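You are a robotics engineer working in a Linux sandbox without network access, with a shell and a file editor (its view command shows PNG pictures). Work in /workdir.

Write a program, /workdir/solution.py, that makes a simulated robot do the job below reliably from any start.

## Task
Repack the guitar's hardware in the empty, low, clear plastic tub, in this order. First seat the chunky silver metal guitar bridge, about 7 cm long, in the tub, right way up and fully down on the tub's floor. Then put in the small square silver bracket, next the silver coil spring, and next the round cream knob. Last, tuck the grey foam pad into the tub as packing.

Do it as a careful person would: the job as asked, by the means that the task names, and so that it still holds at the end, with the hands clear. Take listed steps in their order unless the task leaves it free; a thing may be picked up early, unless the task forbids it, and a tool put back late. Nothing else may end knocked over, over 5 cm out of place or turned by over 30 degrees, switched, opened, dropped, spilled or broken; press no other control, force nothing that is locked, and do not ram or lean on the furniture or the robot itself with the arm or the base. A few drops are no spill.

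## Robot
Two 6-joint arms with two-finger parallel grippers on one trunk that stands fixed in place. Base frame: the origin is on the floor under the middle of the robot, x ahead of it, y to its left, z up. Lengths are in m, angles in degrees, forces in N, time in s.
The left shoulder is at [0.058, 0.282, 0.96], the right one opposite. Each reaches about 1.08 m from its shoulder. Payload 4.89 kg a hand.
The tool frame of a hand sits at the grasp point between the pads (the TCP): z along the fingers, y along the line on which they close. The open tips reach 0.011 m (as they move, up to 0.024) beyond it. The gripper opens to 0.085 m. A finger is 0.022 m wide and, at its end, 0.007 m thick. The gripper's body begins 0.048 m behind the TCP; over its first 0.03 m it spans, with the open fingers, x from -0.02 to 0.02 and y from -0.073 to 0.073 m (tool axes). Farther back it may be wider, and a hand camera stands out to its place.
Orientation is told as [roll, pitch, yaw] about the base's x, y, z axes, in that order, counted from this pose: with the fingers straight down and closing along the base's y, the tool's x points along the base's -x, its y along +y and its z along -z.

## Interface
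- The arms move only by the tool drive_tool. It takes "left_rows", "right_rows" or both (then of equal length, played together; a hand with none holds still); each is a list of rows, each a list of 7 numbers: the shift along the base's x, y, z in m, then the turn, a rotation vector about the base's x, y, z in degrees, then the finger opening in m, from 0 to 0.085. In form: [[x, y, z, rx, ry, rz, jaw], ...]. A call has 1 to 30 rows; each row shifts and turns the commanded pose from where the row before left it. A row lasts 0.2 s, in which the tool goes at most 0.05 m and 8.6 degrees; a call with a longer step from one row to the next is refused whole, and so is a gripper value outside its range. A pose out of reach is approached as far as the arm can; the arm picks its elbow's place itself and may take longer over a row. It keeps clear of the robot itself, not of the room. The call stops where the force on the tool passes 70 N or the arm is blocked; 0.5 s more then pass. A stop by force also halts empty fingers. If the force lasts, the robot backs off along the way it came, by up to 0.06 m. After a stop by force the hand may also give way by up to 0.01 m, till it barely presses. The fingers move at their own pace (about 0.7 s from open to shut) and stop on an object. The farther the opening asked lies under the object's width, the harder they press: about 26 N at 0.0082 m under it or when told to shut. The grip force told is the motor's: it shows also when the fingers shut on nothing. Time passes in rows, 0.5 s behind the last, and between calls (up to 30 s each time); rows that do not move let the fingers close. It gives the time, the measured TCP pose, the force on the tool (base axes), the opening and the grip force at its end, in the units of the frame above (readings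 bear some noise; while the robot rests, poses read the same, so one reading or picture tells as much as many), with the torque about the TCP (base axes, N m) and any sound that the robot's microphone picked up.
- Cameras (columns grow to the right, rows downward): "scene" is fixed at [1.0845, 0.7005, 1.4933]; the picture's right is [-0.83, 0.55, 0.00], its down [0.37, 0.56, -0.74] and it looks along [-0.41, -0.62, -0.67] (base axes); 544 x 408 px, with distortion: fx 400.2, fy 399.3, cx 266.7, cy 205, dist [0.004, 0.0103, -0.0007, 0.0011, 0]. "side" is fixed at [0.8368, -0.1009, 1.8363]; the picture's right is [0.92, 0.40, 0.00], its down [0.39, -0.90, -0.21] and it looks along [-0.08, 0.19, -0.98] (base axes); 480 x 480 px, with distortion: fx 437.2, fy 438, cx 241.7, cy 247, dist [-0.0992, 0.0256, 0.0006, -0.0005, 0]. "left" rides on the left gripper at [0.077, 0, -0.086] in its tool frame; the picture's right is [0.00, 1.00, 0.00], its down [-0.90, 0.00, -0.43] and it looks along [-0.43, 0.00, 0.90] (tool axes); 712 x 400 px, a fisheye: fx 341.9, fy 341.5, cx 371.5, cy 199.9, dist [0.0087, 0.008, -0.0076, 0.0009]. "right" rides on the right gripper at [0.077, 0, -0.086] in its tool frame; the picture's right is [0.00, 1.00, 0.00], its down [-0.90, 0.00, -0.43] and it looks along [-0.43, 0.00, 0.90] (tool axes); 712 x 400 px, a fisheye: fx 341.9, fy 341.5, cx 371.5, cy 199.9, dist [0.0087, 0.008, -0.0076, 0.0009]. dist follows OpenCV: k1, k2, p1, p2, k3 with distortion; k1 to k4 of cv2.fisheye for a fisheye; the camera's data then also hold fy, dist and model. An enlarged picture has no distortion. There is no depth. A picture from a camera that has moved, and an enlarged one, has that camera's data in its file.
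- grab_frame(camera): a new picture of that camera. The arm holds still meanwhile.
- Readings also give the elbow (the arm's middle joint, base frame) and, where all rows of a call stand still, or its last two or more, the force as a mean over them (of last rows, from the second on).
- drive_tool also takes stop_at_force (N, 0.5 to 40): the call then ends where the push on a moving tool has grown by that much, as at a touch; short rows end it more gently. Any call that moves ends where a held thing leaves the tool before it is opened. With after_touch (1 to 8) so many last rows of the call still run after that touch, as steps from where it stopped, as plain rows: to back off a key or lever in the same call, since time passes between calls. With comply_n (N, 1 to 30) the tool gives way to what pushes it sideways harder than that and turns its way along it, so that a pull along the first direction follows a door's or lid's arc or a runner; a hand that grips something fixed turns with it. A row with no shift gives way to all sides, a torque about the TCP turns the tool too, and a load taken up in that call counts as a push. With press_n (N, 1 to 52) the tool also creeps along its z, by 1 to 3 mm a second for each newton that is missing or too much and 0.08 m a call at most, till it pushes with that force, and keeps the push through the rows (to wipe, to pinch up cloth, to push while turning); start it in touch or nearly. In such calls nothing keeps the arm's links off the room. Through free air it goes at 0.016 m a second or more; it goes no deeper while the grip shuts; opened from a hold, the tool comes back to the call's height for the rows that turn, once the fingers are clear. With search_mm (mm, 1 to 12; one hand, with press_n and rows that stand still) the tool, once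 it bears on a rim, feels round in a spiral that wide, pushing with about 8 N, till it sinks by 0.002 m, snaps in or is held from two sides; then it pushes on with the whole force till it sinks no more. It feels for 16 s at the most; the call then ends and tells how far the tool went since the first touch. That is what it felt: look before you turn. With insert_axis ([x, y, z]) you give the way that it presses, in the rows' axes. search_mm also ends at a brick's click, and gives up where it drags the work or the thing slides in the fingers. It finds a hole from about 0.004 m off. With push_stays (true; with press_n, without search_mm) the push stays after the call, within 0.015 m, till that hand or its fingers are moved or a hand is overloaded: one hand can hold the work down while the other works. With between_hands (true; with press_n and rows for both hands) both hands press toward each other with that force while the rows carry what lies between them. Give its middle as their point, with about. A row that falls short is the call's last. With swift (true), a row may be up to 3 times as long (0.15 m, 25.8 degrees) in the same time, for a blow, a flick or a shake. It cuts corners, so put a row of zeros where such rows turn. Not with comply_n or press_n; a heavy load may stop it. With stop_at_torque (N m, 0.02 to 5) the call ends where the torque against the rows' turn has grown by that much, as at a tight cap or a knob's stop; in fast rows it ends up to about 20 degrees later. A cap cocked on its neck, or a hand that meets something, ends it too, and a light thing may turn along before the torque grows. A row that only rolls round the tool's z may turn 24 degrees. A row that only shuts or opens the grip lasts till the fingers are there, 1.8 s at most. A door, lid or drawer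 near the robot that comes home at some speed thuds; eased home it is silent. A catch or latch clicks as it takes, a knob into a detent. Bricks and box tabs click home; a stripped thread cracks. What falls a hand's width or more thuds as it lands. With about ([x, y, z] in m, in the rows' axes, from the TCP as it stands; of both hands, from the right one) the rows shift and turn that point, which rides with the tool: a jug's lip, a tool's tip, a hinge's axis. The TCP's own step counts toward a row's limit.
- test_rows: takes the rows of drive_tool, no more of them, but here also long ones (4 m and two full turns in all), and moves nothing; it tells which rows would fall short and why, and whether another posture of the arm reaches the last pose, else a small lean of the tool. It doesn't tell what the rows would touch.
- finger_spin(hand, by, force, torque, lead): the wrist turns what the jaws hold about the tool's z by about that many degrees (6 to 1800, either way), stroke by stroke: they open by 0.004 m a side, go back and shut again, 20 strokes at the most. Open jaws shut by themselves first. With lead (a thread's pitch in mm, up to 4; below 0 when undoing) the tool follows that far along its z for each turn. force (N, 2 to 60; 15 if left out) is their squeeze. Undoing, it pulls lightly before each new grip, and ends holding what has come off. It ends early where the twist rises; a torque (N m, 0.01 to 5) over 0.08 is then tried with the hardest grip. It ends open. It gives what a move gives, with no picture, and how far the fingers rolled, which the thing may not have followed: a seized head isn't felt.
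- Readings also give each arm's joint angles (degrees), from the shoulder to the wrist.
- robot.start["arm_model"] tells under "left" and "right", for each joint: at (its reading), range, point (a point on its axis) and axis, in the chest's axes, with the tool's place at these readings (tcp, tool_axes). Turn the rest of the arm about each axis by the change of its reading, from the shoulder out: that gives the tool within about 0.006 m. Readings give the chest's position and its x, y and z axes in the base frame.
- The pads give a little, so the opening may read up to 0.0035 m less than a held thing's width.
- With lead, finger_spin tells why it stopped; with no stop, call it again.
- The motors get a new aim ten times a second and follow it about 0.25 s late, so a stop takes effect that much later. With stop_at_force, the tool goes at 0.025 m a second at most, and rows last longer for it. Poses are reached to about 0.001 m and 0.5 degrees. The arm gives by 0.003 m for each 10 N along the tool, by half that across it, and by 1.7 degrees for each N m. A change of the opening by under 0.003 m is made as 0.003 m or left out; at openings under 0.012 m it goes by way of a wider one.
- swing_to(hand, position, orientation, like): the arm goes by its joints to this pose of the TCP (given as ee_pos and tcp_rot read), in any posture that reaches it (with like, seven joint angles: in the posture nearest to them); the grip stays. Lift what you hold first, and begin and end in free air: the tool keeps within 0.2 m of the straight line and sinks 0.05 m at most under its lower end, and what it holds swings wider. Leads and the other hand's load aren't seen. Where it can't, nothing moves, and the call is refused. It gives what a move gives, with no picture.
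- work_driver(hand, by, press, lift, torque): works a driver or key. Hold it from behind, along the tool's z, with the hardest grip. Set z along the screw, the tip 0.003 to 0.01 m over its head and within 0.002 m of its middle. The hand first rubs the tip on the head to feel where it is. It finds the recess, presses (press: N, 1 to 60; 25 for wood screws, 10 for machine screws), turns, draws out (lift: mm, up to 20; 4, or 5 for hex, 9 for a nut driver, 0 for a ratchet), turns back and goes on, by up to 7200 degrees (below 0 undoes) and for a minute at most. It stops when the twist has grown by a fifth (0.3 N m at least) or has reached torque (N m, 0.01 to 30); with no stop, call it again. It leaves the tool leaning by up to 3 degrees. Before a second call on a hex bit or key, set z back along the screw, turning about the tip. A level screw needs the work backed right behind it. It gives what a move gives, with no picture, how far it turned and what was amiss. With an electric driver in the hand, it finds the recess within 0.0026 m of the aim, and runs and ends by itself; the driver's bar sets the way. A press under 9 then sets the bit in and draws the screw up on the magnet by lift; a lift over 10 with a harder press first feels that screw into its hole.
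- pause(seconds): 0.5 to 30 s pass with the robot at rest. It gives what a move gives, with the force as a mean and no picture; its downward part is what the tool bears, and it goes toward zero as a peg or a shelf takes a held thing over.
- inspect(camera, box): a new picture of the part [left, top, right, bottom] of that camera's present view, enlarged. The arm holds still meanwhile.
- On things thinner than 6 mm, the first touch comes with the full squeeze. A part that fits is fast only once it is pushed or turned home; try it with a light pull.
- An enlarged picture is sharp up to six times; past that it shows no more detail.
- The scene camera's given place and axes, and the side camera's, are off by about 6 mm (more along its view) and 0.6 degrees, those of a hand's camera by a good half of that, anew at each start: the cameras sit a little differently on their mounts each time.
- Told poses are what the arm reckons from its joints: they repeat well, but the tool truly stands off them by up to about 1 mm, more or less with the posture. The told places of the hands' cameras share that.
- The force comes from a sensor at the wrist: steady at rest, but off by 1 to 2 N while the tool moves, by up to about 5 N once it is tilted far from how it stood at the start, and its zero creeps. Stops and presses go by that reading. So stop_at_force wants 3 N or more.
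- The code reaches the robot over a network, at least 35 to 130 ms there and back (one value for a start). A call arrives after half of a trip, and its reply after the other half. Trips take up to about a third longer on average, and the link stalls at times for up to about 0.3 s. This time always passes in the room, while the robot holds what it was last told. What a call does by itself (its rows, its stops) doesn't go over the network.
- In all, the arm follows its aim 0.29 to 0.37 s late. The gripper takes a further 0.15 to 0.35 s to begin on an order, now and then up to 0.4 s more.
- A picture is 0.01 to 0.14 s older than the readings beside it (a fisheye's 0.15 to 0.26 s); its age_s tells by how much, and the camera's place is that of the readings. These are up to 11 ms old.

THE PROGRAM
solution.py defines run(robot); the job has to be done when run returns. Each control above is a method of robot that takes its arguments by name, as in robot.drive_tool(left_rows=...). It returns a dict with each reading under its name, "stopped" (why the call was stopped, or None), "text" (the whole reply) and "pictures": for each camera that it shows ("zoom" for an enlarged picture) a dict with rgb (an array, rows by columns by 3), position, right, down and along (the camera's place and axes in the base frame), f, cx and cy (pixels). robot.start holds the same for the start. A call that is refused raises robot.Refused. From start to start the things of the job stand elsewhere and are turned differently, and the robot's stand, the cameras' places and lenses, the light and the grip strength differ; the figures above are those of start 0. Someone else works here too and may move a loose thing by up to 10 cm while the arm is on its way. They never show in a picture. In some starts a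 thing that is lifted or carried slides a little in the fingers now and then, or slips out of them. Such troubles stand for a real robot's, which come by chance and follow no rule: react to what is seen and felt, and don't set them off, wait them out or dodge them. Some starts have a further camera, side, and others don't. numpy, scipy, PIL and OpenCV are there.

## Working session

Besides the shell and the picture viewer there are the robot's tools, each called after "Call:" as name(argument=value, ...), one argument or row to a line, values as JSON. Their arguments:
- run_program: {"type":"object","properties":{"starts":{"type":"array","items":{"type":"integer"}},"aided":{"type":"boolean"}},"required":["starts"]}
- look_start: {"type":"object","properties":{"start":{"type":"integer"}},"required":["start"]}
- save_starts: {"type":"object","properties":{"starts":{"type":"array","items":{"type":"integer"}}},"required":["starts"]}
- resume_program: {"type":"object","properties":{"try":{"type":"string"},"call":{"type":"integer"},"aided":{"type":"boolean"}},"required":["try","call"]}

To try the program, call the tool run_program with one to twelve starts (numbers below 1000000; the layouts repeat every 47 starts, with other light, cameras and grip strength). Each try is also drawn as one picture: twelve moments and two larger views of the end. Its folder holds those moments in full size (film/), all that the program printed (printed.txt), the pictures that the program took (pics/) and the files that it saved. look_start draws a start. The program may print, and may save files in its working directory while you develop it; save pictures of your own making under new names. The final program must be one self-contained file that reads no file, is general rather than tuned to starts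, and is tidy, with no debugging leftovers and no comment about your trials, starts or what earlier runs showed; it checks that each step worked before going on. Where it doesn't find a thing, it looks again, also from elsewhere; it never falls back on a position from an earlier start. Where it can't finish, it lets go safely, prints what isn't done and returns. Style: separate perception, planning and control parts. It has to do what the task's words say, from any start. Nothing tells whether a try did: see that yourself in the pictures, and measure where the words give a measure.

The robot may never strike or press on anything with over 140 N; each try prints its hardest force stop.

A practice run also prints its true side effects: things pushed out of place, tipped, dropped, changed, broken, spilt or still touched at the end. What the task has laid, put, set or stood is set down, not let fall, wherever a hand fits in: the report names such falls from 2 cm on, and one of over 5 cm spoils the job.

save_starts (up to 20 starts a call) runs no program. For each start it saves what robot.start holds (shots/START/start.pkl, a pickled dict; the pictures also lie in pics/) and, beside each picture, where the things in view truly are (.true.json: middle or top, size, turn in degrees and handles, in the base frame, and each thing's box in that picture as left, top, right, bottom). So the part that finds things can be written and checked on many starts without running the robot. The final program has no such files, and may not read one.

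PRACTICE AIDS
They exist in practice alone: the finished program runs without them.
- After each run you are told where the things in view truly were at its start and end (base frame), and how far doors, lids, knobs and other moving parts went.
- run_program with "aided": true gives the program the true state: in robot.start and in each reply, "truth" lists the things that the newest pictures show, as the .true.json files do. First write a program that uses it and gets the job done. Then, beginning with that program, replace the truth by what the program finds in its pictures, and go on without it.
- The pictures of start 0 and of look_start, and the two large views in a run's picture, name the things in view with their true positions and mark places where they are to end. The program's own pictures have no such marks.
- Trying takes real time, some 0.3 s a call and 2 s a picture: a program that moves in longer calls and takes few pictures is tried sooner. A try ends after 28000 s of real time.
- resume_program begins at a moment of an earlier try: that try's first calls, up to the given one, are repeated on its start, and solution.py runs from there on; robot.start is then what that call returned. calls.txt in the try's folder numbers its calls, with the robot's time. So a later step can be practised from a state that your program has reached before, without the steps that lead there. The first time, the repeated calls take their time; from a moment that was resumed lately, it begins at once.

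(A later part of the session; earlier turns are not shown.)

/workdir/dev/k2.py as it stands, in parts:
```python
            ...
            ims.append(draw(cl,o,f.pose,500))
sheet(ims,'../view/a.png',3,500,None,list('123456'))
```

Call:
run_program(
  starts=[175,176,177,178,179,180,181,182,183,184,185,186],
  aided=false,
)

```text
start 175: the program ran to its end; ended at 267 s after 120 calls; force stops 0; side effects: none; picture: runs/025_start175/film.png
truly, at the start (base frame, m): guitar bridge middle [0.793, -0.171, 0.811], turned -88.0 degrees; clear hardware tub top [1.024, -0.08, 0.803], turned 101.0 degrees; jack bracket middle [0.818, -0.252, 0.802], turned 174.0 degrees; clear hardware tub middle [1.024, -0.08, 0.824], turned 97.0 degrees; tremolo spring middle [0.965, -0.26, 0.804], turned -112.0 degrees; control knob middle [0.818, 0.143, 0.806], turned -66.0 degrees; grey foam cleaning pad middle [1.03, 0.151, 0.814]
truly, at the end (base frame, m): guitar bridge middle [1.021, -0.08, 0.815], turned -108.0 degrees; clear hardware tub top [1.023, -0.08, 0.803], turned 100.0 degrees; jack bracket middle [1.004, -0.092, 0.818], turned -174.0 degrees; clear hardware tub middle [1.023, -0.08, 0.824], turned 96.0 degrees; tremolo spring middle [1.027, -0.094, 0.821], turned -107.0 degrees; control knob middle [1.002, -0.113, 0.823], turned 5.0 degrees; grey foam cleaning pad middle [1.015, -0.069, 0.835]
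truly, parts that move: third tuning peg turns from 0 (shut) to 360 (open) degrees: 0 at the start, 0 to 0 on the way, 0 at the end; control plate tone knob turns from 0 (shut) to 300 (open) degrees: 0 at the start, 0 to 0 on the way, 0 at the end; control plate volume knob turns from 0 (shut) to 300 (open) degrees: 0 at the start, 0 to 0 on the way, 0 at the end; ink pad lid turns from 0 (shut) to 115 (open) degrees: -0 at the start, -0 to -0 on the way, -0 at the end; second tuning peg turns from 0 (shut) to 360 (open) degrees: 0 at the start, 0 to 0 on the way, 0 at the end; first tuning peg turns from 0 (shut) to 360 (open) degrees: 0 at the start, 0 to 0 on the way, 0 at the end; sixth tuning peg turns from 0 (shut) to 360 (open) degrees: -0 at the start, -0 to -0 on the way, -0 at the end; fifth tuning peg turns from 0 (shut) to 360 (open) degrees: -0 at the start, -0 to -0 on the way, -0 at the end
All five things are in the tub.

start 176: the program ran to its end; ended at 307 s after 134 calls; force stops 0; side effects: none; picture: runs/025_start176/film.png
truly, at the start (base frame, m): guitar bridge middle [0.784, -0.217, 0.811], turned 124.0 degrees; clear hardware tub top [0.967, -0.131, 0.803], turned -45.0 degrees; jack bracket middle [0.94, -0.032, 0.802], turned -139.0 degrees; clear hardware tub middle [0.967, -0.131, 0.824], turned -49.0 degrees; tremolo spring middle [0.858, -0.005, 0.804], turned -18.0 degrees; control knob middle [0.888, 0.238, 0.806], turned 141.0 degrees; grey foam cleaning pad middle [0.864, 0.312, 0.814]; nine volt battery middle [0.865, -0.366, 0.808], turned -90.0 degrees
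truly, at the end (base frame, m): guitar bridge middle [0.965, -0.131, 0.815], turned 155.0 degrees; clear hardware tub top [0.966, -0.13, 0.803], turned -46.0 degrees; jack bracket middle [0.944, -0.112, 0.819], turned -131.0 degrees; clear hardware tub middle [0.966, -0.13, 0.824], turned -50.0 degrees; tremolo spring middle [0.977, -0.107, 0.808], turned -34.0 degrees; control knob middle [0.934, -0.113, 0.827], turned -20.0 degrees; grey foam cleaning pad middle [0.974, -0.129, 0.833]; nine volt battery middle [0.865, -0.366, 0.808], turned -90.0 degrees
truly, parts that move: ink pad lid turns from 0 (shut) to 115 (open) degrees: -0 at the start, -0 to -0 on the way, -0 at the end; control plate tone knob turns from 0 (shut) to 300 (open) degrees: 0 at the start, 0 to 0 on the way, 0 at the end; control plate volume knob turns from 0 (shut) to 300 (open) degrees: 0 at the start, 0 to 0 on the way, 0 at the end; third tuning peg turns from 0 (shut) to 360 (open) degrees: 0 at the start, 0 to 0 on the way, 0 at the end; second tuning peg turns from 0 (shut) to 360 (open) degrees: 0 at the start, 0 to 0 on the way, 0 at the end; first tuning peg turns from 0 (shut) to 360 (open) degrees: 0 at the start, 0 to 0 on the way, 0 at the end; sixth tuning peg turns from 0 (shut) to 360 (open) degrees: -0 at the start, -0 to -0 on the way, -0 at the end; fifth tuning peg turns from 0 (shut) to 360 (open) degrees: -0 at the start, -0 to -0 on the way, -0 at the end
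knob: the fingers missed the knob
knob: the knob slipped out
All five things are in the tub.

start 177: the program ran to its end; ended at 244 s after 105 calls; force stops 0; side effects: none; picture: runs/025_start177/film.png
truly, at the start (base frame, m): guitar bridge middle [0.761, -0.089, 0.811], turned 126.0 degrees; clear hardware tub top [0.948, 0.036, 0.803], turned -136.0 degrees; jack bracket middle [0.898, -0.084, 0.802], turned -145.0 degrees; clear hardware tub middle [0.948, 0.036, 0.824], turned -140.0 degrees; tremolo spring middle [0.909, 0.382, 0.804], turned -43.0 degrees; control knob middle [0.81, 0.325, 0.806], turned -9.0 degrees; grey foam cleaning pad middle [0.702, 0.11, 0.814]; nine volt battery middle [0.815, -0.237, 0.808], turned -90.0 degrees
truly, at the end (base frame, m): guitar bridge middle [0.949, 0.035, 0.815], turned -140.0 degrees; clear hardware tub top [0.947, 0.035, 0.803], turned -136.0 degrees; jack bracket middle [0.922, 0.022, 0.818], turned -141.0 degrees; clear hardware tub middle [0.947, 0.035, 0.824], turned -140.0 degrees; tremolo spring middle [0.937, 0.049, 0.808], turned -139.0 degrees; control knob middle [0.923, 0.014, 0.825], turned 33.0 degrees; grey foam cleaning pad middle [0.955, 0.047, 0.832]; nine volt battery middle [0.815, -0.237, 0.808], turned -90.0 degrees
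truly, parts that move: third tuning peg turns from 0 (shut) to 360 (open) degrees: 0 at the start, 0 to 0 on the way, 0 at the end; second tuning peg turns from 0 (shut) to 360 (open) degrees: 0 at the start, 0 to 0 on the way, 0 at the end; sixth string post turns from 0 (shut) to 360 (open) degrees: -0 at the start, -0 to -0 on the way, -0 at the end; first tuning peg turns from 0 (shut) to 360 (open) degrees: 0 at the start, 0 to 0 on the way, 0 at the end; sixth tuning peg turns from 0 (shut) to 360 (open) degrees: -0 at the start, -0 to -0 on the way, -0 at the end; third string post turns from 0 (shut) to 360 (open) degrees: 0 at the start, 0 to 0 on the way, 0 at the end; fifth string post turns from 0 (shut) to 360 (open) degrees: -0 at the start, -0 to -0 on the way, -0 at the end; second string post turns from 0 (shut) to 360 (open) degrees: 0 at the start, 0 to 0 on the way, 0 at the end
All five things are in the tub.

start 178: the program ran to its end; ended at 239 s after 106 calls; force stops 0; side effects: none; picture: runs/025_start178/film.png
truly, at the start (base frame, m): guitar bridge middle [0.96, -0.237, 0.811], turned 48.0 degrees; clear hardware tub top [0.836, -0.133, 0.803], turned -122.0 degrees; jack bracket middle [0.752, -0.203, 0.802], turned 54.0 degrees; clear hardware tub middle [0.836, -0.133, 0.824], turned -126.0 degrees; tremolo spring middle [0.998, -0.142, 0.804], turned -59.0 degrees; control knob middle [0.793, 0.041, 0.806], turned -105.0 degrees; grey foam cleaning pad middle [0.834, 0.308, 0.814]; nine volt battery middle [0.865, -0.407, 0.808], turned -90.0 degrees
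truly, at the end (base frame, m): guitar bridge middle [0.834, -0.131, 0.815], turned 50.0 degrees; clear hardware tub top [0.837, -0.133, 0.803], turned -122.0 degrees; jack bracket middle [0.817, -0.155, 0.818], turned 51.0 degrees; clear hardware tub middle [0.837, -0.133, 0.824], turned -126.0 degrees; tremolo spring middle [0.855, -0.148, 0.808], turned 54.0 degrees; control knob middle [0.817, -0.158, 0.826], turned -88.0 degrees; grey foam cleaning pad middle [0.85, -0.127, 0.832]; nine volt battery middle [0.865, -0.407, 0.808], turned -90.0 degrees
truly, parts that move: ink pad lid turns from 0 (shut) to 115 (open) degrees: -0 at the start, -0 to -0 on the way, -0 at the end; control plate volume knob turns from 0 (shut) to 300 (open) degrees: 0 at the start, 0 to 0 on the way, 0 at the end; control plate tone knob turns from 0 (shut) to 300 (open) degrees: 0 at the start, 0 to 0 on the way, 0 at the end; third tuning peg turns from 0 (shut) to 360 (open) degrees: 0 at the start, 0 to 0 on the way, 0 at the end; second tuning peg turns from 0 (shut) to 360 (open) degrees: 0 at the start, 0 to 0 on the way, 0 at the end; first tuning peg turns from 0 (shut) to 360 (open) degrees: 0 at the start, 0 to 0 on the way, 0 at the end; sixth tuning peg turns from 0 (shut) to 360 (open) degrees: -0 at the start, -0 to -0 on the way, -0 at the end; fifth tuning peg turns from 0 (shut) to 360 (open) degrees: -0 at the start, -0 to -0 on the way, -0 at the end
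All five things are in the tub.

start 179: the program ran to its end; ended at 278 s after 121 calls; force stops 0; side effects: none; picture: runs/025_start179/film.png
truly, at the start (base frame, m): guitar bridge middle [1.011, -0.174, 0.811], turned 91.0 degrees; clear hardware tub top [0.954, 0.011, 0.803], turned 158.0 degrees; jack bracket middle [0.858, -0.022, 0.802], turned 78.0 degrees; clear hardware tub middle [0.954, 0.011, 0.824], turned 154.0 degrees; tremolo spring middle [0.819, -0.1, 0.804], turned -94.0 degrees; control knob middle [0.824, 0.079, 0.806], turned 112.0 degrees; grey foam cleaning pad middle [0.812, 0.197, 0.814]
truly, at the end (base frame, m): guitar bridge middle [0.953, 0.011, 0.815], turned 157.0 degrees; clear hardware tub top [0.954, 0.012, 0.803], turned 158.0 degrees; jack bracket middle [0.928, 0.027, 0.819], turned 65.0 degrees; clear hardware tub middle [0.954, 0.012, 0.824], turned 154.0 degrees; tremolo spring middle [0.942, -0.009, 0.808], turned -27.0 degrees; control knob middle [0.926, 0.03, 0.827], turned 101.0 degrees; grey foam cleaning pad middle [0.967, 0.013, 0.832]
truly, parts that move: third tuning peg turns from 0 (shut) to 360 (open) degrees: 0 at the start, 0 to 0 on the way, 0 at the end; second tuning peg turns from 0 (shut) to 360 (open) degrees: 0 at the start, 0 to 0 on the way, 0 at the end; first tuning peg turns from 0 (shut) to 360 (open) degrees: 0 at the start, 0 to 0 on the way, 0 at the end; third string post turns from 0 (shut) to 360 (open) degrees: 0 at the start, 0 to 0 on the way, 0 at the end; second string post turns from 0 (shut) to 360 (open) degrees: 0 at the start, 0 to 0 on the way, 0 at the end; sixth string post turns from 0 (shut) to 360 (open) degrees: -0 at the start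, -0 to -0 on the way, -0 at the end; first string post turns from 0 (shut) to 360 (open) degrees: 0 at the start, 0 to 0 on the way, 0 at the end; fifth string post turns from 0 (shut) to 360 (open) degrees: -0 at the start, -0 to -0 on the way, -0 at the end
All five things are in the tub.

start 180: the program ran to its end; ended at 240 s after 113 calls; force stops 0; side effects: none; picture: runs/025_start180/film.png
truly, at the start (base frame, m): guitar bridge middle [0.792, -0.382, 0.811], turned -106.0 degrees; clear hardware tub top [0.926, -0.336, 0.803], turned 52.0 degrees; jack bracket middle [0.791, -0.487, 0.802], turned 153.0 degrees; clear hardware tub middle [0.926, -0.336, 0.824], turned 48.0 degrees; tremolo spring middle [0.969, -0.193, 0.804], turned -153.0 degrees; control knob middle [0.831, 0.024, 0.806], turned -159.0 degrees; grey foam cleaning pad middle [0.795, -0.056, 0.814]
truly, at the end (base frame, m): guitar bridge middle [0.928, -0.337, 0.815], turned -134.0 degrees; clear hardware tub top [0.926, -0.336, 0.803], turned 52.0 degrees; jack bracket middle [0.939, -0.314, 0.819], turned -133.0 degrees; clear hardware tub middle [0.926, -0.336, 0.824], turned 48.0 degrees; tremolo spring middle [0.915, -0.343, 0.821], turned -131.0 degrees; control knob middle [0.943, -0.313, 0.827], turned -2.0 degrees; grey foam cleaning pad middle [0.905, -0.335, 0.835]; nine volt battery middle [0.865, -0.525, 0.808], turned -90.0 degrees
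truly, parts that move: ink pad lid turns from 0 (shut) to 115 (open) degrees: -0 at the start, -0 to -0 on the way, -0 at the end; control plate volume knob turns from 0 (shut) to 300 (open) degrees: 0 at the start, 0 to 0 on the way, 0 at the end; control plate tone knob turns from 0 (shut) to 300 (open) degrees: 0 at the start, 0 to 0 on the way, 0 at the end; third tuning peg turns from 0 (shut) to 360 (open) degrees: 0 at the start, 0 to 0 on the way, 0 at the end; second tuning peg turns from 0 (shut) to 360 (open) degrees: 0 at the start, 0 to 0 on the way, 0 at the end; first tuning peg turns from 0 (shut) to 360 (open) degrees: 0 at the start, 0 to 0 on the way, 0 at the end; sixth tuning peg turns from 0 (shut) to 360 (open) degrees: -0 at the start, -0 to -0 on the way, -0 at the end; fifth tuning peg turns from 0 (shut) to 360 (open) degrees: -0 at the start, -0 to -0 on the way, -0 at the end
knob: the knob slipped out
All five things are in the tub.

start 181: the program ran to its end; ended at 240 s after 103 calls; force stops 0; side effects: none; picture: runs/025_start181/film.png
truly, at the start (base frame, m): guitar bridge middle [0.968, -0.081, 0.811], turned 167.0 degrees; clear hardware tub top [0.995, 0.047, 0.803], turned -176.0 degrees; jack bracket middle [0.903, -0.299, 0.802], turned -132.0 degrees; clear hardware tub middle [0.995, 0.047, 0.824], turned -180.0 degrees; tremolo spring middle [0.972, 0.31, 0.804], turned -75.0 degrees; control knob middle [0.829, 0.313, 0.806], turned -8.0 degrees; grey foam cleaning pad middle [0.803, 0.093, 0.814]
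truly, at the end (base frame, m): guitar bridge middle [0.994, 0.045, 0.815], turned -178.0 degrees; clear hardware tub top [0.994, 0.045, 0.803], turned -175.0 degrees; jack bracket middle [0.965, 0.049, 0.818], turned -174.0 degrees; clear hardware tub middle [0.994, 0.045, 0.824], turned -179.0 degrees; tremolo spring middle [0.977, 0.034, 0.821], turned 2.0 degrees; control knob middle [0.962, 0.047, 0.825], turned -3.0 degrees; grey foam cleaning pad middle [1.007, 0.058, 0.832]
truly, parts that move: third tuning peg turns from 0 (shut) to 360 (open) degrees: 0 at the start, 0 to 0 on the way, 0 at the end; control plate tone knob turns from 0 (shut) to 300 (open) degrees: 0 at the start, 0 to 0 on the way, 0 at the end; control plate volume knob turns from 0 (shut) to 300 (open) degrees: 0 at the start, 0 to 0 on the way, 0 at the end; third string post turns from 0 (shut) to 360 (open) degrees: 0 at the start, 0 to 0 on the way, 0 at the end; second tuning peg turns from 0 (shut) to 360 (open) degrees: 0 at the start, 0 to 0 on the way, 0 at the end; sixth string post turns from 0 (shut) to 360 (open) degrees: -0 at the start, -0 to -0 on the way, -0 at the end; ink pad lid turns from 0 (shut) to 115 (open) degrees: -0 at the start, -0 to -0 on the way, -0 at the end; first tuning peg turns from 0 (shut) to 360 (open) degrees: 0 at the start, 0 to 0 on the way, 0 at the end
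All five things are in the tub.

start 182: the program ran to its end; ended at 243 s after 108 calls; force stops 0; side effects: none; picture: runs/025_start182/film.png
truly, at the start (base frame, m): guitar bridge middle [0.893, -0.134, 0.811], turned -35.0 degrees; clear hardware tub top [0.95, 0.007, 0.803], turned 44.0 degrees; jack bracket middle [0.905, 0.103, 0.802], turned 145.0 degrees; clear hardware tub middle [0.95, 0.007, 0.824], turned 40.0 degrees; tremolo spring middle [0.852, 0.014, 0.804], turned -128.0 degrees; control knob middle [0.927, 0.223, 0.806], turned 43.0 degrees; grey foam cleaning pad middle [0.803, 0.383, 0.814]; nine volt battery middle [0.815, -0.17, 0.808], turned -90.0 degrees
truly, at the end (base frame, m): guitar bridge middle [0.951, 0.009, 0.815], turned 39.0 degrees; clear hardware tub top [0.95, 0.007, 0.803], turned 44.0 degrees; jack bracket middle [0.939, -0.01, 0.819], turned -171.0 degrees; clear hardware tub middle [0.95, 0.007, 0.824], turned 40.0 degrees; tremolo spring middle [0.933, 0.027, 0.808], turned -143.0 degrees; control knob middle [0.928, -0.012, 0.827], turned 64.0 degrees; grey foam cleaning pad middle [0.966, 0.011, 0.833]
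truly, parts that move: control plate tone knob turns from 0 (shut) to 300 (open) degrees: 0 at the start, 0 to 0 on the way, 0 at the end; control plate volume knob turns from 0 (shut) to 300 (open) degrees: 0 at the start, 0 to 0 on the way, 0 at the end; ink pad lid turns from 0 (shut) to 115 (open) degrees: -0 at the start, -0 to -0 on the way, -0 at the end; third tuning peg turns from 0 (shut) to 360 (open) degrees: 0 at the start, 0 to 0 on the way, 0 at the end; third string post turns from 0 (shut) to 360 (open) degrees: 0 at the start, 0 to 0 on the way, 0 at the end; second tuning peg turns from 0 (shut) to 360 (open) degrees: 0 at the start, 0 to 0 on the way, 0 at the end; first tuning peg turns from 0 (shut) to 360 (open) degrees: 0 at the start, 0 to 0 on the way, 0 at the end; sixth string post turns from 0 (shut) to 360 (open) degrees: -0 at the start, -0 to -0 on the way, -0 at the end
bridge: the bridge lies elsewhere than planned
All five things are in the tub.

start 183: the program ran to its end; ended at 284 s after 130 calls; force stops 0; side effects: none; picture: runs/025_start183/film.png
truly, at the start (base frame, m): guitar bridge middle [0.788, -0.152, 0.811], turned 87.0 degrees; clear hardware tub top [0.822, 0.04, 0.803], turned 97.0 degrees; jack bracket middle [0.749, 0.049, 0.802], turned 108.0 degrees; clear hardware tub middle [0.822, 0.04, 0.824], turned 93.0 degrees; tremolo spring middle [0.864, 0.193, 0.804], turned 142.0 degrees; control knob middle [0.868, -0.134, 0.806], turned 98.0 degrees; grey foam cleaning pad middle [0.954, 0.399, 0.814]; nine volt battery middle [0.948, -0.302, 0.808], turned -90.0 degrees
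truly, at the end (base frame, m): guitar bridge middle [0.821, 0.038, 0.815], turned 90.0 degrees; clear hardware tub top [0.822, 0.04, 0.803], turned 97.0 degrees; jack bracket middle [0.826, 0.011, 0.819], turned -177.0 degrees; clear hardware tub middle [0.822, 0.04, 0.824], turned 93.0 degrees; tremolo spring middle [0.796, 0.039, 0.808], turned 96.0 degrees; control knob middle [0.828, 0.011, 0.827], turned -177.0 degrees; grey foam cleaning pad middle [0.827, 0.053, 0.832]
truly, parts that move: third tuning peg turns from 0 (shut) to 360 (open) degrees: 0 at the start, 0 to 0 on the way, 0 at the end; third string post turns from 0 (shut) to 360 (open) degrees: 0 at the start, 0 to 0 on the way, 0 at the end; second tuning peg turns from 0 (shut) to 360 (open) degrees: 0 at the start, 0 to 0 on the way, 0 at the end; second string post turns from 0 (shut) to 360 (open) degrees: 0 at the start, 0 to 0 on the way, 0 at the end; first tuning peg turns from 0 (shut) to 360 (open) degrees: 0 at the start, 0 to 0 on the way, 0 at the end; first string post turns from 0 (shut) to 360 (open) degrees: 0 at the start, 0 to 0 on the way, 0 at the end; sixth string post turns from 0 (shut) to 360 (open) degrees: -0 at the start, -0 to -0 on the way, -0 at the end; fifth string post turns from 0 (shut) to 360 (open) degrees: -0 at the start, -0 to -0 on the way, -0 at the end
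knob: the fingers missed the knob
All five things are in the tub.

start 184: the program ran to its end; ended at 263 s after 129 calls; force stops 0; side effects: none; picture: runs/025_start184/film.png
truly, at the start (base frame, m): guitar bridge middle [0.992, -0.329, 0.811], turned 25.0 degrees; clear hardware tub top [0.999, -0.214, 0.803], turned -18.0 degrees; jack bracket middle [0.829, -0.192, 0.802], turned -161.0 degrees; clear hardware tub middle [0.999, -0.214, 0.824], turned -22.0 degrees; tremolo spring middle [0.947, 0.06, 0.804], turned 6.0 degrees; control knob middle [0.858, 0.015, 0.806], turned -166.0 degrees; grey foam cleaning pad middle [0.843, 0.255, 0.814]; nine volt battery middle [0.915, -0.441, 0.808], turned -90.0 degrees
truly, at the end (base frame, m): guitar bridge middle [1.002, -0.21, 0.815], turned -26.0 degrees; clear hardware tub top [0.999, -0.214, 0.803], turned -18.0 degrees; jack bracket middle [0.973, -0.203, 0.818], turned 155.0 degrees; clear hardware tub middle [0.999, -0.214, 0.824], turned -22.0 degrees; tremolo spring middle [0.983, -0.235, 0.808], turned -26.0 degrees; control knob middle [0.971, -0.199, 0.825], turned 154.0 degrees; grey foam cleaning pad middle [1.011, -0.221, 0.832]
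truly, parts that move: ink pad lid turns from 0 (shut) to 115 (open) degrees: -0 at the start, -0 to -0 on the way, -0 at the end; control plate volume knob turns from 0 (shut) to 300 (open) degrees: 0 at the start, 0 to 0 on the way, 0 at the end; control plate tone knob turns from 0 (shut) to 300 (open) degrees: 0 at the start, 0 to 0 on the way, 0 at the end; third tuning peg turns from 0 (shut) to 360 (open) degrees: 0 at the start, 0 to 0 on the way, 0 at the end; second tuning peg turns from 0 (shut) to 360 (open) degrees: 0 at the start, 0 to 0 on the way, 0 at the end; first tuning peg turns from 0 (shut) to 360 (open) degrees: 0 at the start, 0 to 0 on the way, 0 at the end; sixth tuning peg turns from 0 (shut) to 360 (open) degrees: -0 at the start, -0 to -0 on the way, -0 at the end; fifth tuning peg turns from 0 (shut) to 360 (open) degrees: -0 at the start, -0 to -0 on the way, -0 at the end
bracket: the bracket slipped out
bracket: the bracket slipped out
All five things are in the tub.

start 185: the program ran to its end; ended at 232 s after 105 calls; force stops 0; side effects: none; picture: runs/025_start185/film.png
truly, at the start (base frame, m): guitar bridge middle [0.76, -0.266, 0.811], turned -48.0 degrees; clear hardware tub top [0.826, -0.005, 0.803], turned 37.0 degrees; jack bracket middle [0.726, -0.059, 0.802], turned 71.0 degrees; clear hardware tub middle [0.826, -0.005, 0.824], turned 33.0 degrees; tremolo spring middle [0.841, 0.208, 0.804], turned -109.0 degrees; control knob middle [0.696, -0.104, 0.806], turned 31.0 degrees; grey foam cleaning pad middle [0.708, 0.107, 0.814]
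truly, at the end (base frame, m): guitar bridge middle [0.824, -0.002, 0.815], turned 28.0 degrees; clear hardware tub top [0.826, -0.005, 0.803], turned 37.0 degrees; jack bracket middle [0.801, -0.02, 0.818], turned 29.0 degrees; clear hardware tub middle [0.826, -0.005, 0.824], turned 33.0 degrees; tremolo spring middle [0.839, -0.022, 0.808], turned -150.0 degrees; control knob middle [0.801, -0.025, 0.825], turned 50.0 degrees; grey foam cleaning pad middle [0.84, -0.001, 0.832]
truly, parts that move: third tuning peg turns from 0 (shut) to 360 (open) degrees: 0 at the start, 0 to 0 on the way, 0 at the end; second tuning peg turns from 0 (shut) to 360 (open) degrees: 0 at the start, 0 to 0 on the way, 0 at the end; first tuning peg turns from 0 (shut) to 360 (open) degrees: 0 at the start, 0 to 0 on the way, 0 at the end; sixth tuning peg turns from 0 (shut) to 360 (open) degrees: -0 at the start, -0 to -0 on the way, -0 at the end; fifth tuning peg turns from 0 (shut) to 360 (open) degrees: -0 at the start, -0 to -0 on the way, -0 at the end; fourth tuning peg turns from 0 (shut) to 360 (open) degrees: -0 at the start, -0 to -0 on the way, -0 at the end
All five things are in the tub.

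start 186: the program ran to its end; ended at 234 s after 101 calls; force stops 0; side effects: none; picture: runs/025_start186/film.png
truly, at the start (base frame, m): guitar bridge middle [0.842, 0.036, 0.811], turned 152.0 degrees; clear hardware tub top [0.857, 0.197, 0.803], turned -157.0 degrees; jack bracket middle [0.774, 0.027, 0.802], turned 102.0 degrees; clear hardware tub middle [0.857, 0.197, 0.824], turned -161.0 degrees; tremolo spring middle [0.964, 0.39, 0.804], turned 74.0 degrees; control knob middle [0.897, 0.418, 0.806], turned -67.0 degrees; grey foam cleaning pad middle [0.804, 0.33, 0.814]
truly, at the end (base frame, m): guitar bridge middle [0.856, 0.195, 0.815], turned -163.0 degrees; clear hardware tub top [0.857, 0.197, 0.803], turned -157.0 degrees; jack bracket middle [0.884, 0.206, 0.818], turned -162.0 degrees; clear hardware tub middle [0.857, 0.197, 0.824], turned -161.0 degrees; tremolo spring middle [0.851, 0.216, 0.808], turned 19.0 degrees; control knob middle [0.886, 0.21, 0.825], turned -63.0 degrees; grey foam cleaning pad middle [0.842, 0.198, 0.832]
truly, parts that move: third tuning peg turns from 0 (shut) to 360 (open) degrees: 0 at the start, 0 to 0 on the way, 0 at the end; second tuning peg turns from 0 (shut) to 360 (open) degrees: 0 at the start, 0 to 0 on the way, 0 at the end; first tuning peg turns from 0 (shut) to 360 (open) degrees: 0 at the start, 0 to 0 on the way, 0 at the end; sixth tuning peg turns from 0 (shut) to 360 (open) degrees: -0 at the start, -0 to -0 on the way, -0 at the end; fifth tuning peg turns from 0 (shut) to 360 (open) degrees: -0 at the start, -0 to -0 on the way, -0 at the end; fourth tuning peg turns from 0 (shut) to 360 (open) degrees: -0 at the start, -0 to -0 on the way, -0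 at the end
All five things are in the tub.
```

```bash
cd /workdir; ls runs/025_start176 runs/025_start176/film | head -40; for s in 176 183; do echo == $s; sed -n 1,3p runs/025_start$s/calls.txt | cut -c1-200; sed -n 66,100p runs/025_start$s/calls.txt | cut -c1-170; done; ls runs/025_start183/pics | grep png | tr '\n' ' '
```

```text
runs/025_start176:
calls.txt
film
film.png
pics
printed.txt
solution.py

runs/025_start176/film:
00_0s.png
01_26s.png
02_46s.png
03_71s.png
04_91s.png
05_115s.png
06_130s.png
07_159s.png
08_193s.png
09_231s.png
10_272s.png
11_307s.png
== 176
1 2.6 s inspect
2 10.5 s inspect
3 12.9 s inspect
66 163.6 s drive_tool
67 163.7 s inspect
68 166.0 s drive_tool
69 167.5 s drive_tool
70 171.2 s drive_tool
71 172.9 s drive_tool
72 174.7 s drive_tool
73 177.2 s drive_tool
74 179.3 s drive_tool
75 179.4 s inspect
76 179.9 s grab_frame
77 180.8 s inspect
78 186.6 s drive_tool
79 193.3 s drive_tool
80 193.4 s inspect
81 195.8 s drive_tool
82 199.5 s drive_tool
83 201.4 s drive_tool
84 203.7 s drive_tool
85 206.9 s drive_tool
86 208.0 s drive_tool
87 209.4 s drive_tool
88 211.7 s drive_tool
89 211.8 s inspect
90 212.3 s inspect
91 212.8 s grab_frame
92 213.6 s inspect
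93 217.8 s drive_tool
94 217.9 s inspect
95 220.1 s drive_tool
96 223.8 s drive_tool
97 225.5 s drive_tool
98 227.8 s drive_tool
99 231.1 s drive_tool
100 231.2 s inspect
== 183
1 2.4 s inspect
2 9.9 s inspect
3 12.4 s inspect
66 150.8 s drive_tool
67 152.6 s drive_tool
68 154.7 s drive_tool
69 156.4 s drive_tool
70 158.6 s drive_tool
71 158.7 s inspect
72 159.2 s inspect
73 159.3 s grab_frame
74 159.5 s inspect
75 165.3 s drive_tool
76 170.5 s drive_tool
77 170.6 s inspect
78 172.9 s drive_tool
79 174.4 s drive_tool
80 178.2 s drive_tool
81 180.1 s drive_tool
82 181.8 s drive_tool
83 184.5 s drive_tool
84 186.6 s drive_tool
85 186.7 s inspect
86 187.2 s grab_frame
87 188.0 s inspect
88 191.5 s drive_tool
89 191.6 s inspect
90 194.2 s drive_tool
91 197.9 s drive_tool
92 199.7 s drive_tool
93 202.0 s drive_tool
94 206.2 s drive_tool
95 206.2 s inspect
96 208.6 s drive_tool
97 211.8 s drive_tool
98 213.5 s drive_tool
99 215.6 s drive_tool
100 217.3 s drive_tool
000_left.png 000_right.png 000_scene.png 000_side.png 001_zoom.png 002_zoom.png 004_zoom.png 005_zoom.png 006_zoom.png 007_zoom.png 012_zoom.png 022_zoom.png 032_zoom.png 035_zoom.png 045_zoom.png 053_zoom.png 054_zoom.png 055_right.png 056_zoom.png 060_zoom.png 071_zoom.png 077_zoom.png 081_zoom.png 091_zoom.png 092_zoom.png 093_left.png 094_zoom.png 098_zoom.png 108_zoom.png 109_right.png 110_zoom.png 112_zoom.png 120_zoom.png 128_zoom.png 129_zoom.png 130_right.png 131_zoom.png 135_zoom.png 143_zoom.png 151_zoom.png 
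```

```bash
cd /workdir; python3 - <<'E'
import glob,re,cv2,numpy as np
def pics(run):
    calls=[l.split() for l in open(f'runs/{run}/calls.txt')]
    ns=[int(c[0]) for c in calls if c[3] in('inspect','grab_frame')]
    fs=sorted(f for f in glob.glob(f'runs/{run}/pics/*.png') if '/000_' not in f)
    return dict(zip(ns,fs))
rows=[]
for run,ns in (('025_start176',(67,75,76,77)),('025_start183',(77,85,86,87))):
    p=pics(run); row=[]
    for n in ns:
        im=cv2.imread(p[n]); h,w=im.shape[:2]; s=340/h; im=cv2.resize(im,(int(w*s),340))
        cv2.putText(im,f'{run[-3:]} #{n}',(5,20),0,.7,(0,255,255),2); row.append(im)
    r=np.hstack(row); rows.append(cv2.resize(r,(1500,int(340*1500/r.shape[1]))))
cv2.imwrite('view/a.png',np.vstack(rows))
# end states: the last close view of each run
tiles=[]
for s in range(175,187):
    p=pics(f'025_start{s}'); f=p[max(p)]
    im=cv2.resize(cv2.imread(f),(370,370)); cv2.putText(im,str(s),(5,22),0,.8,(0,255,255),2); tiles.append(im)
cv2.imwrite('view/b.png',np.vstack([np.hstack(tiles[i:i+4]) for i in (0,4,8)]))
E
```

```text
(no output)
```

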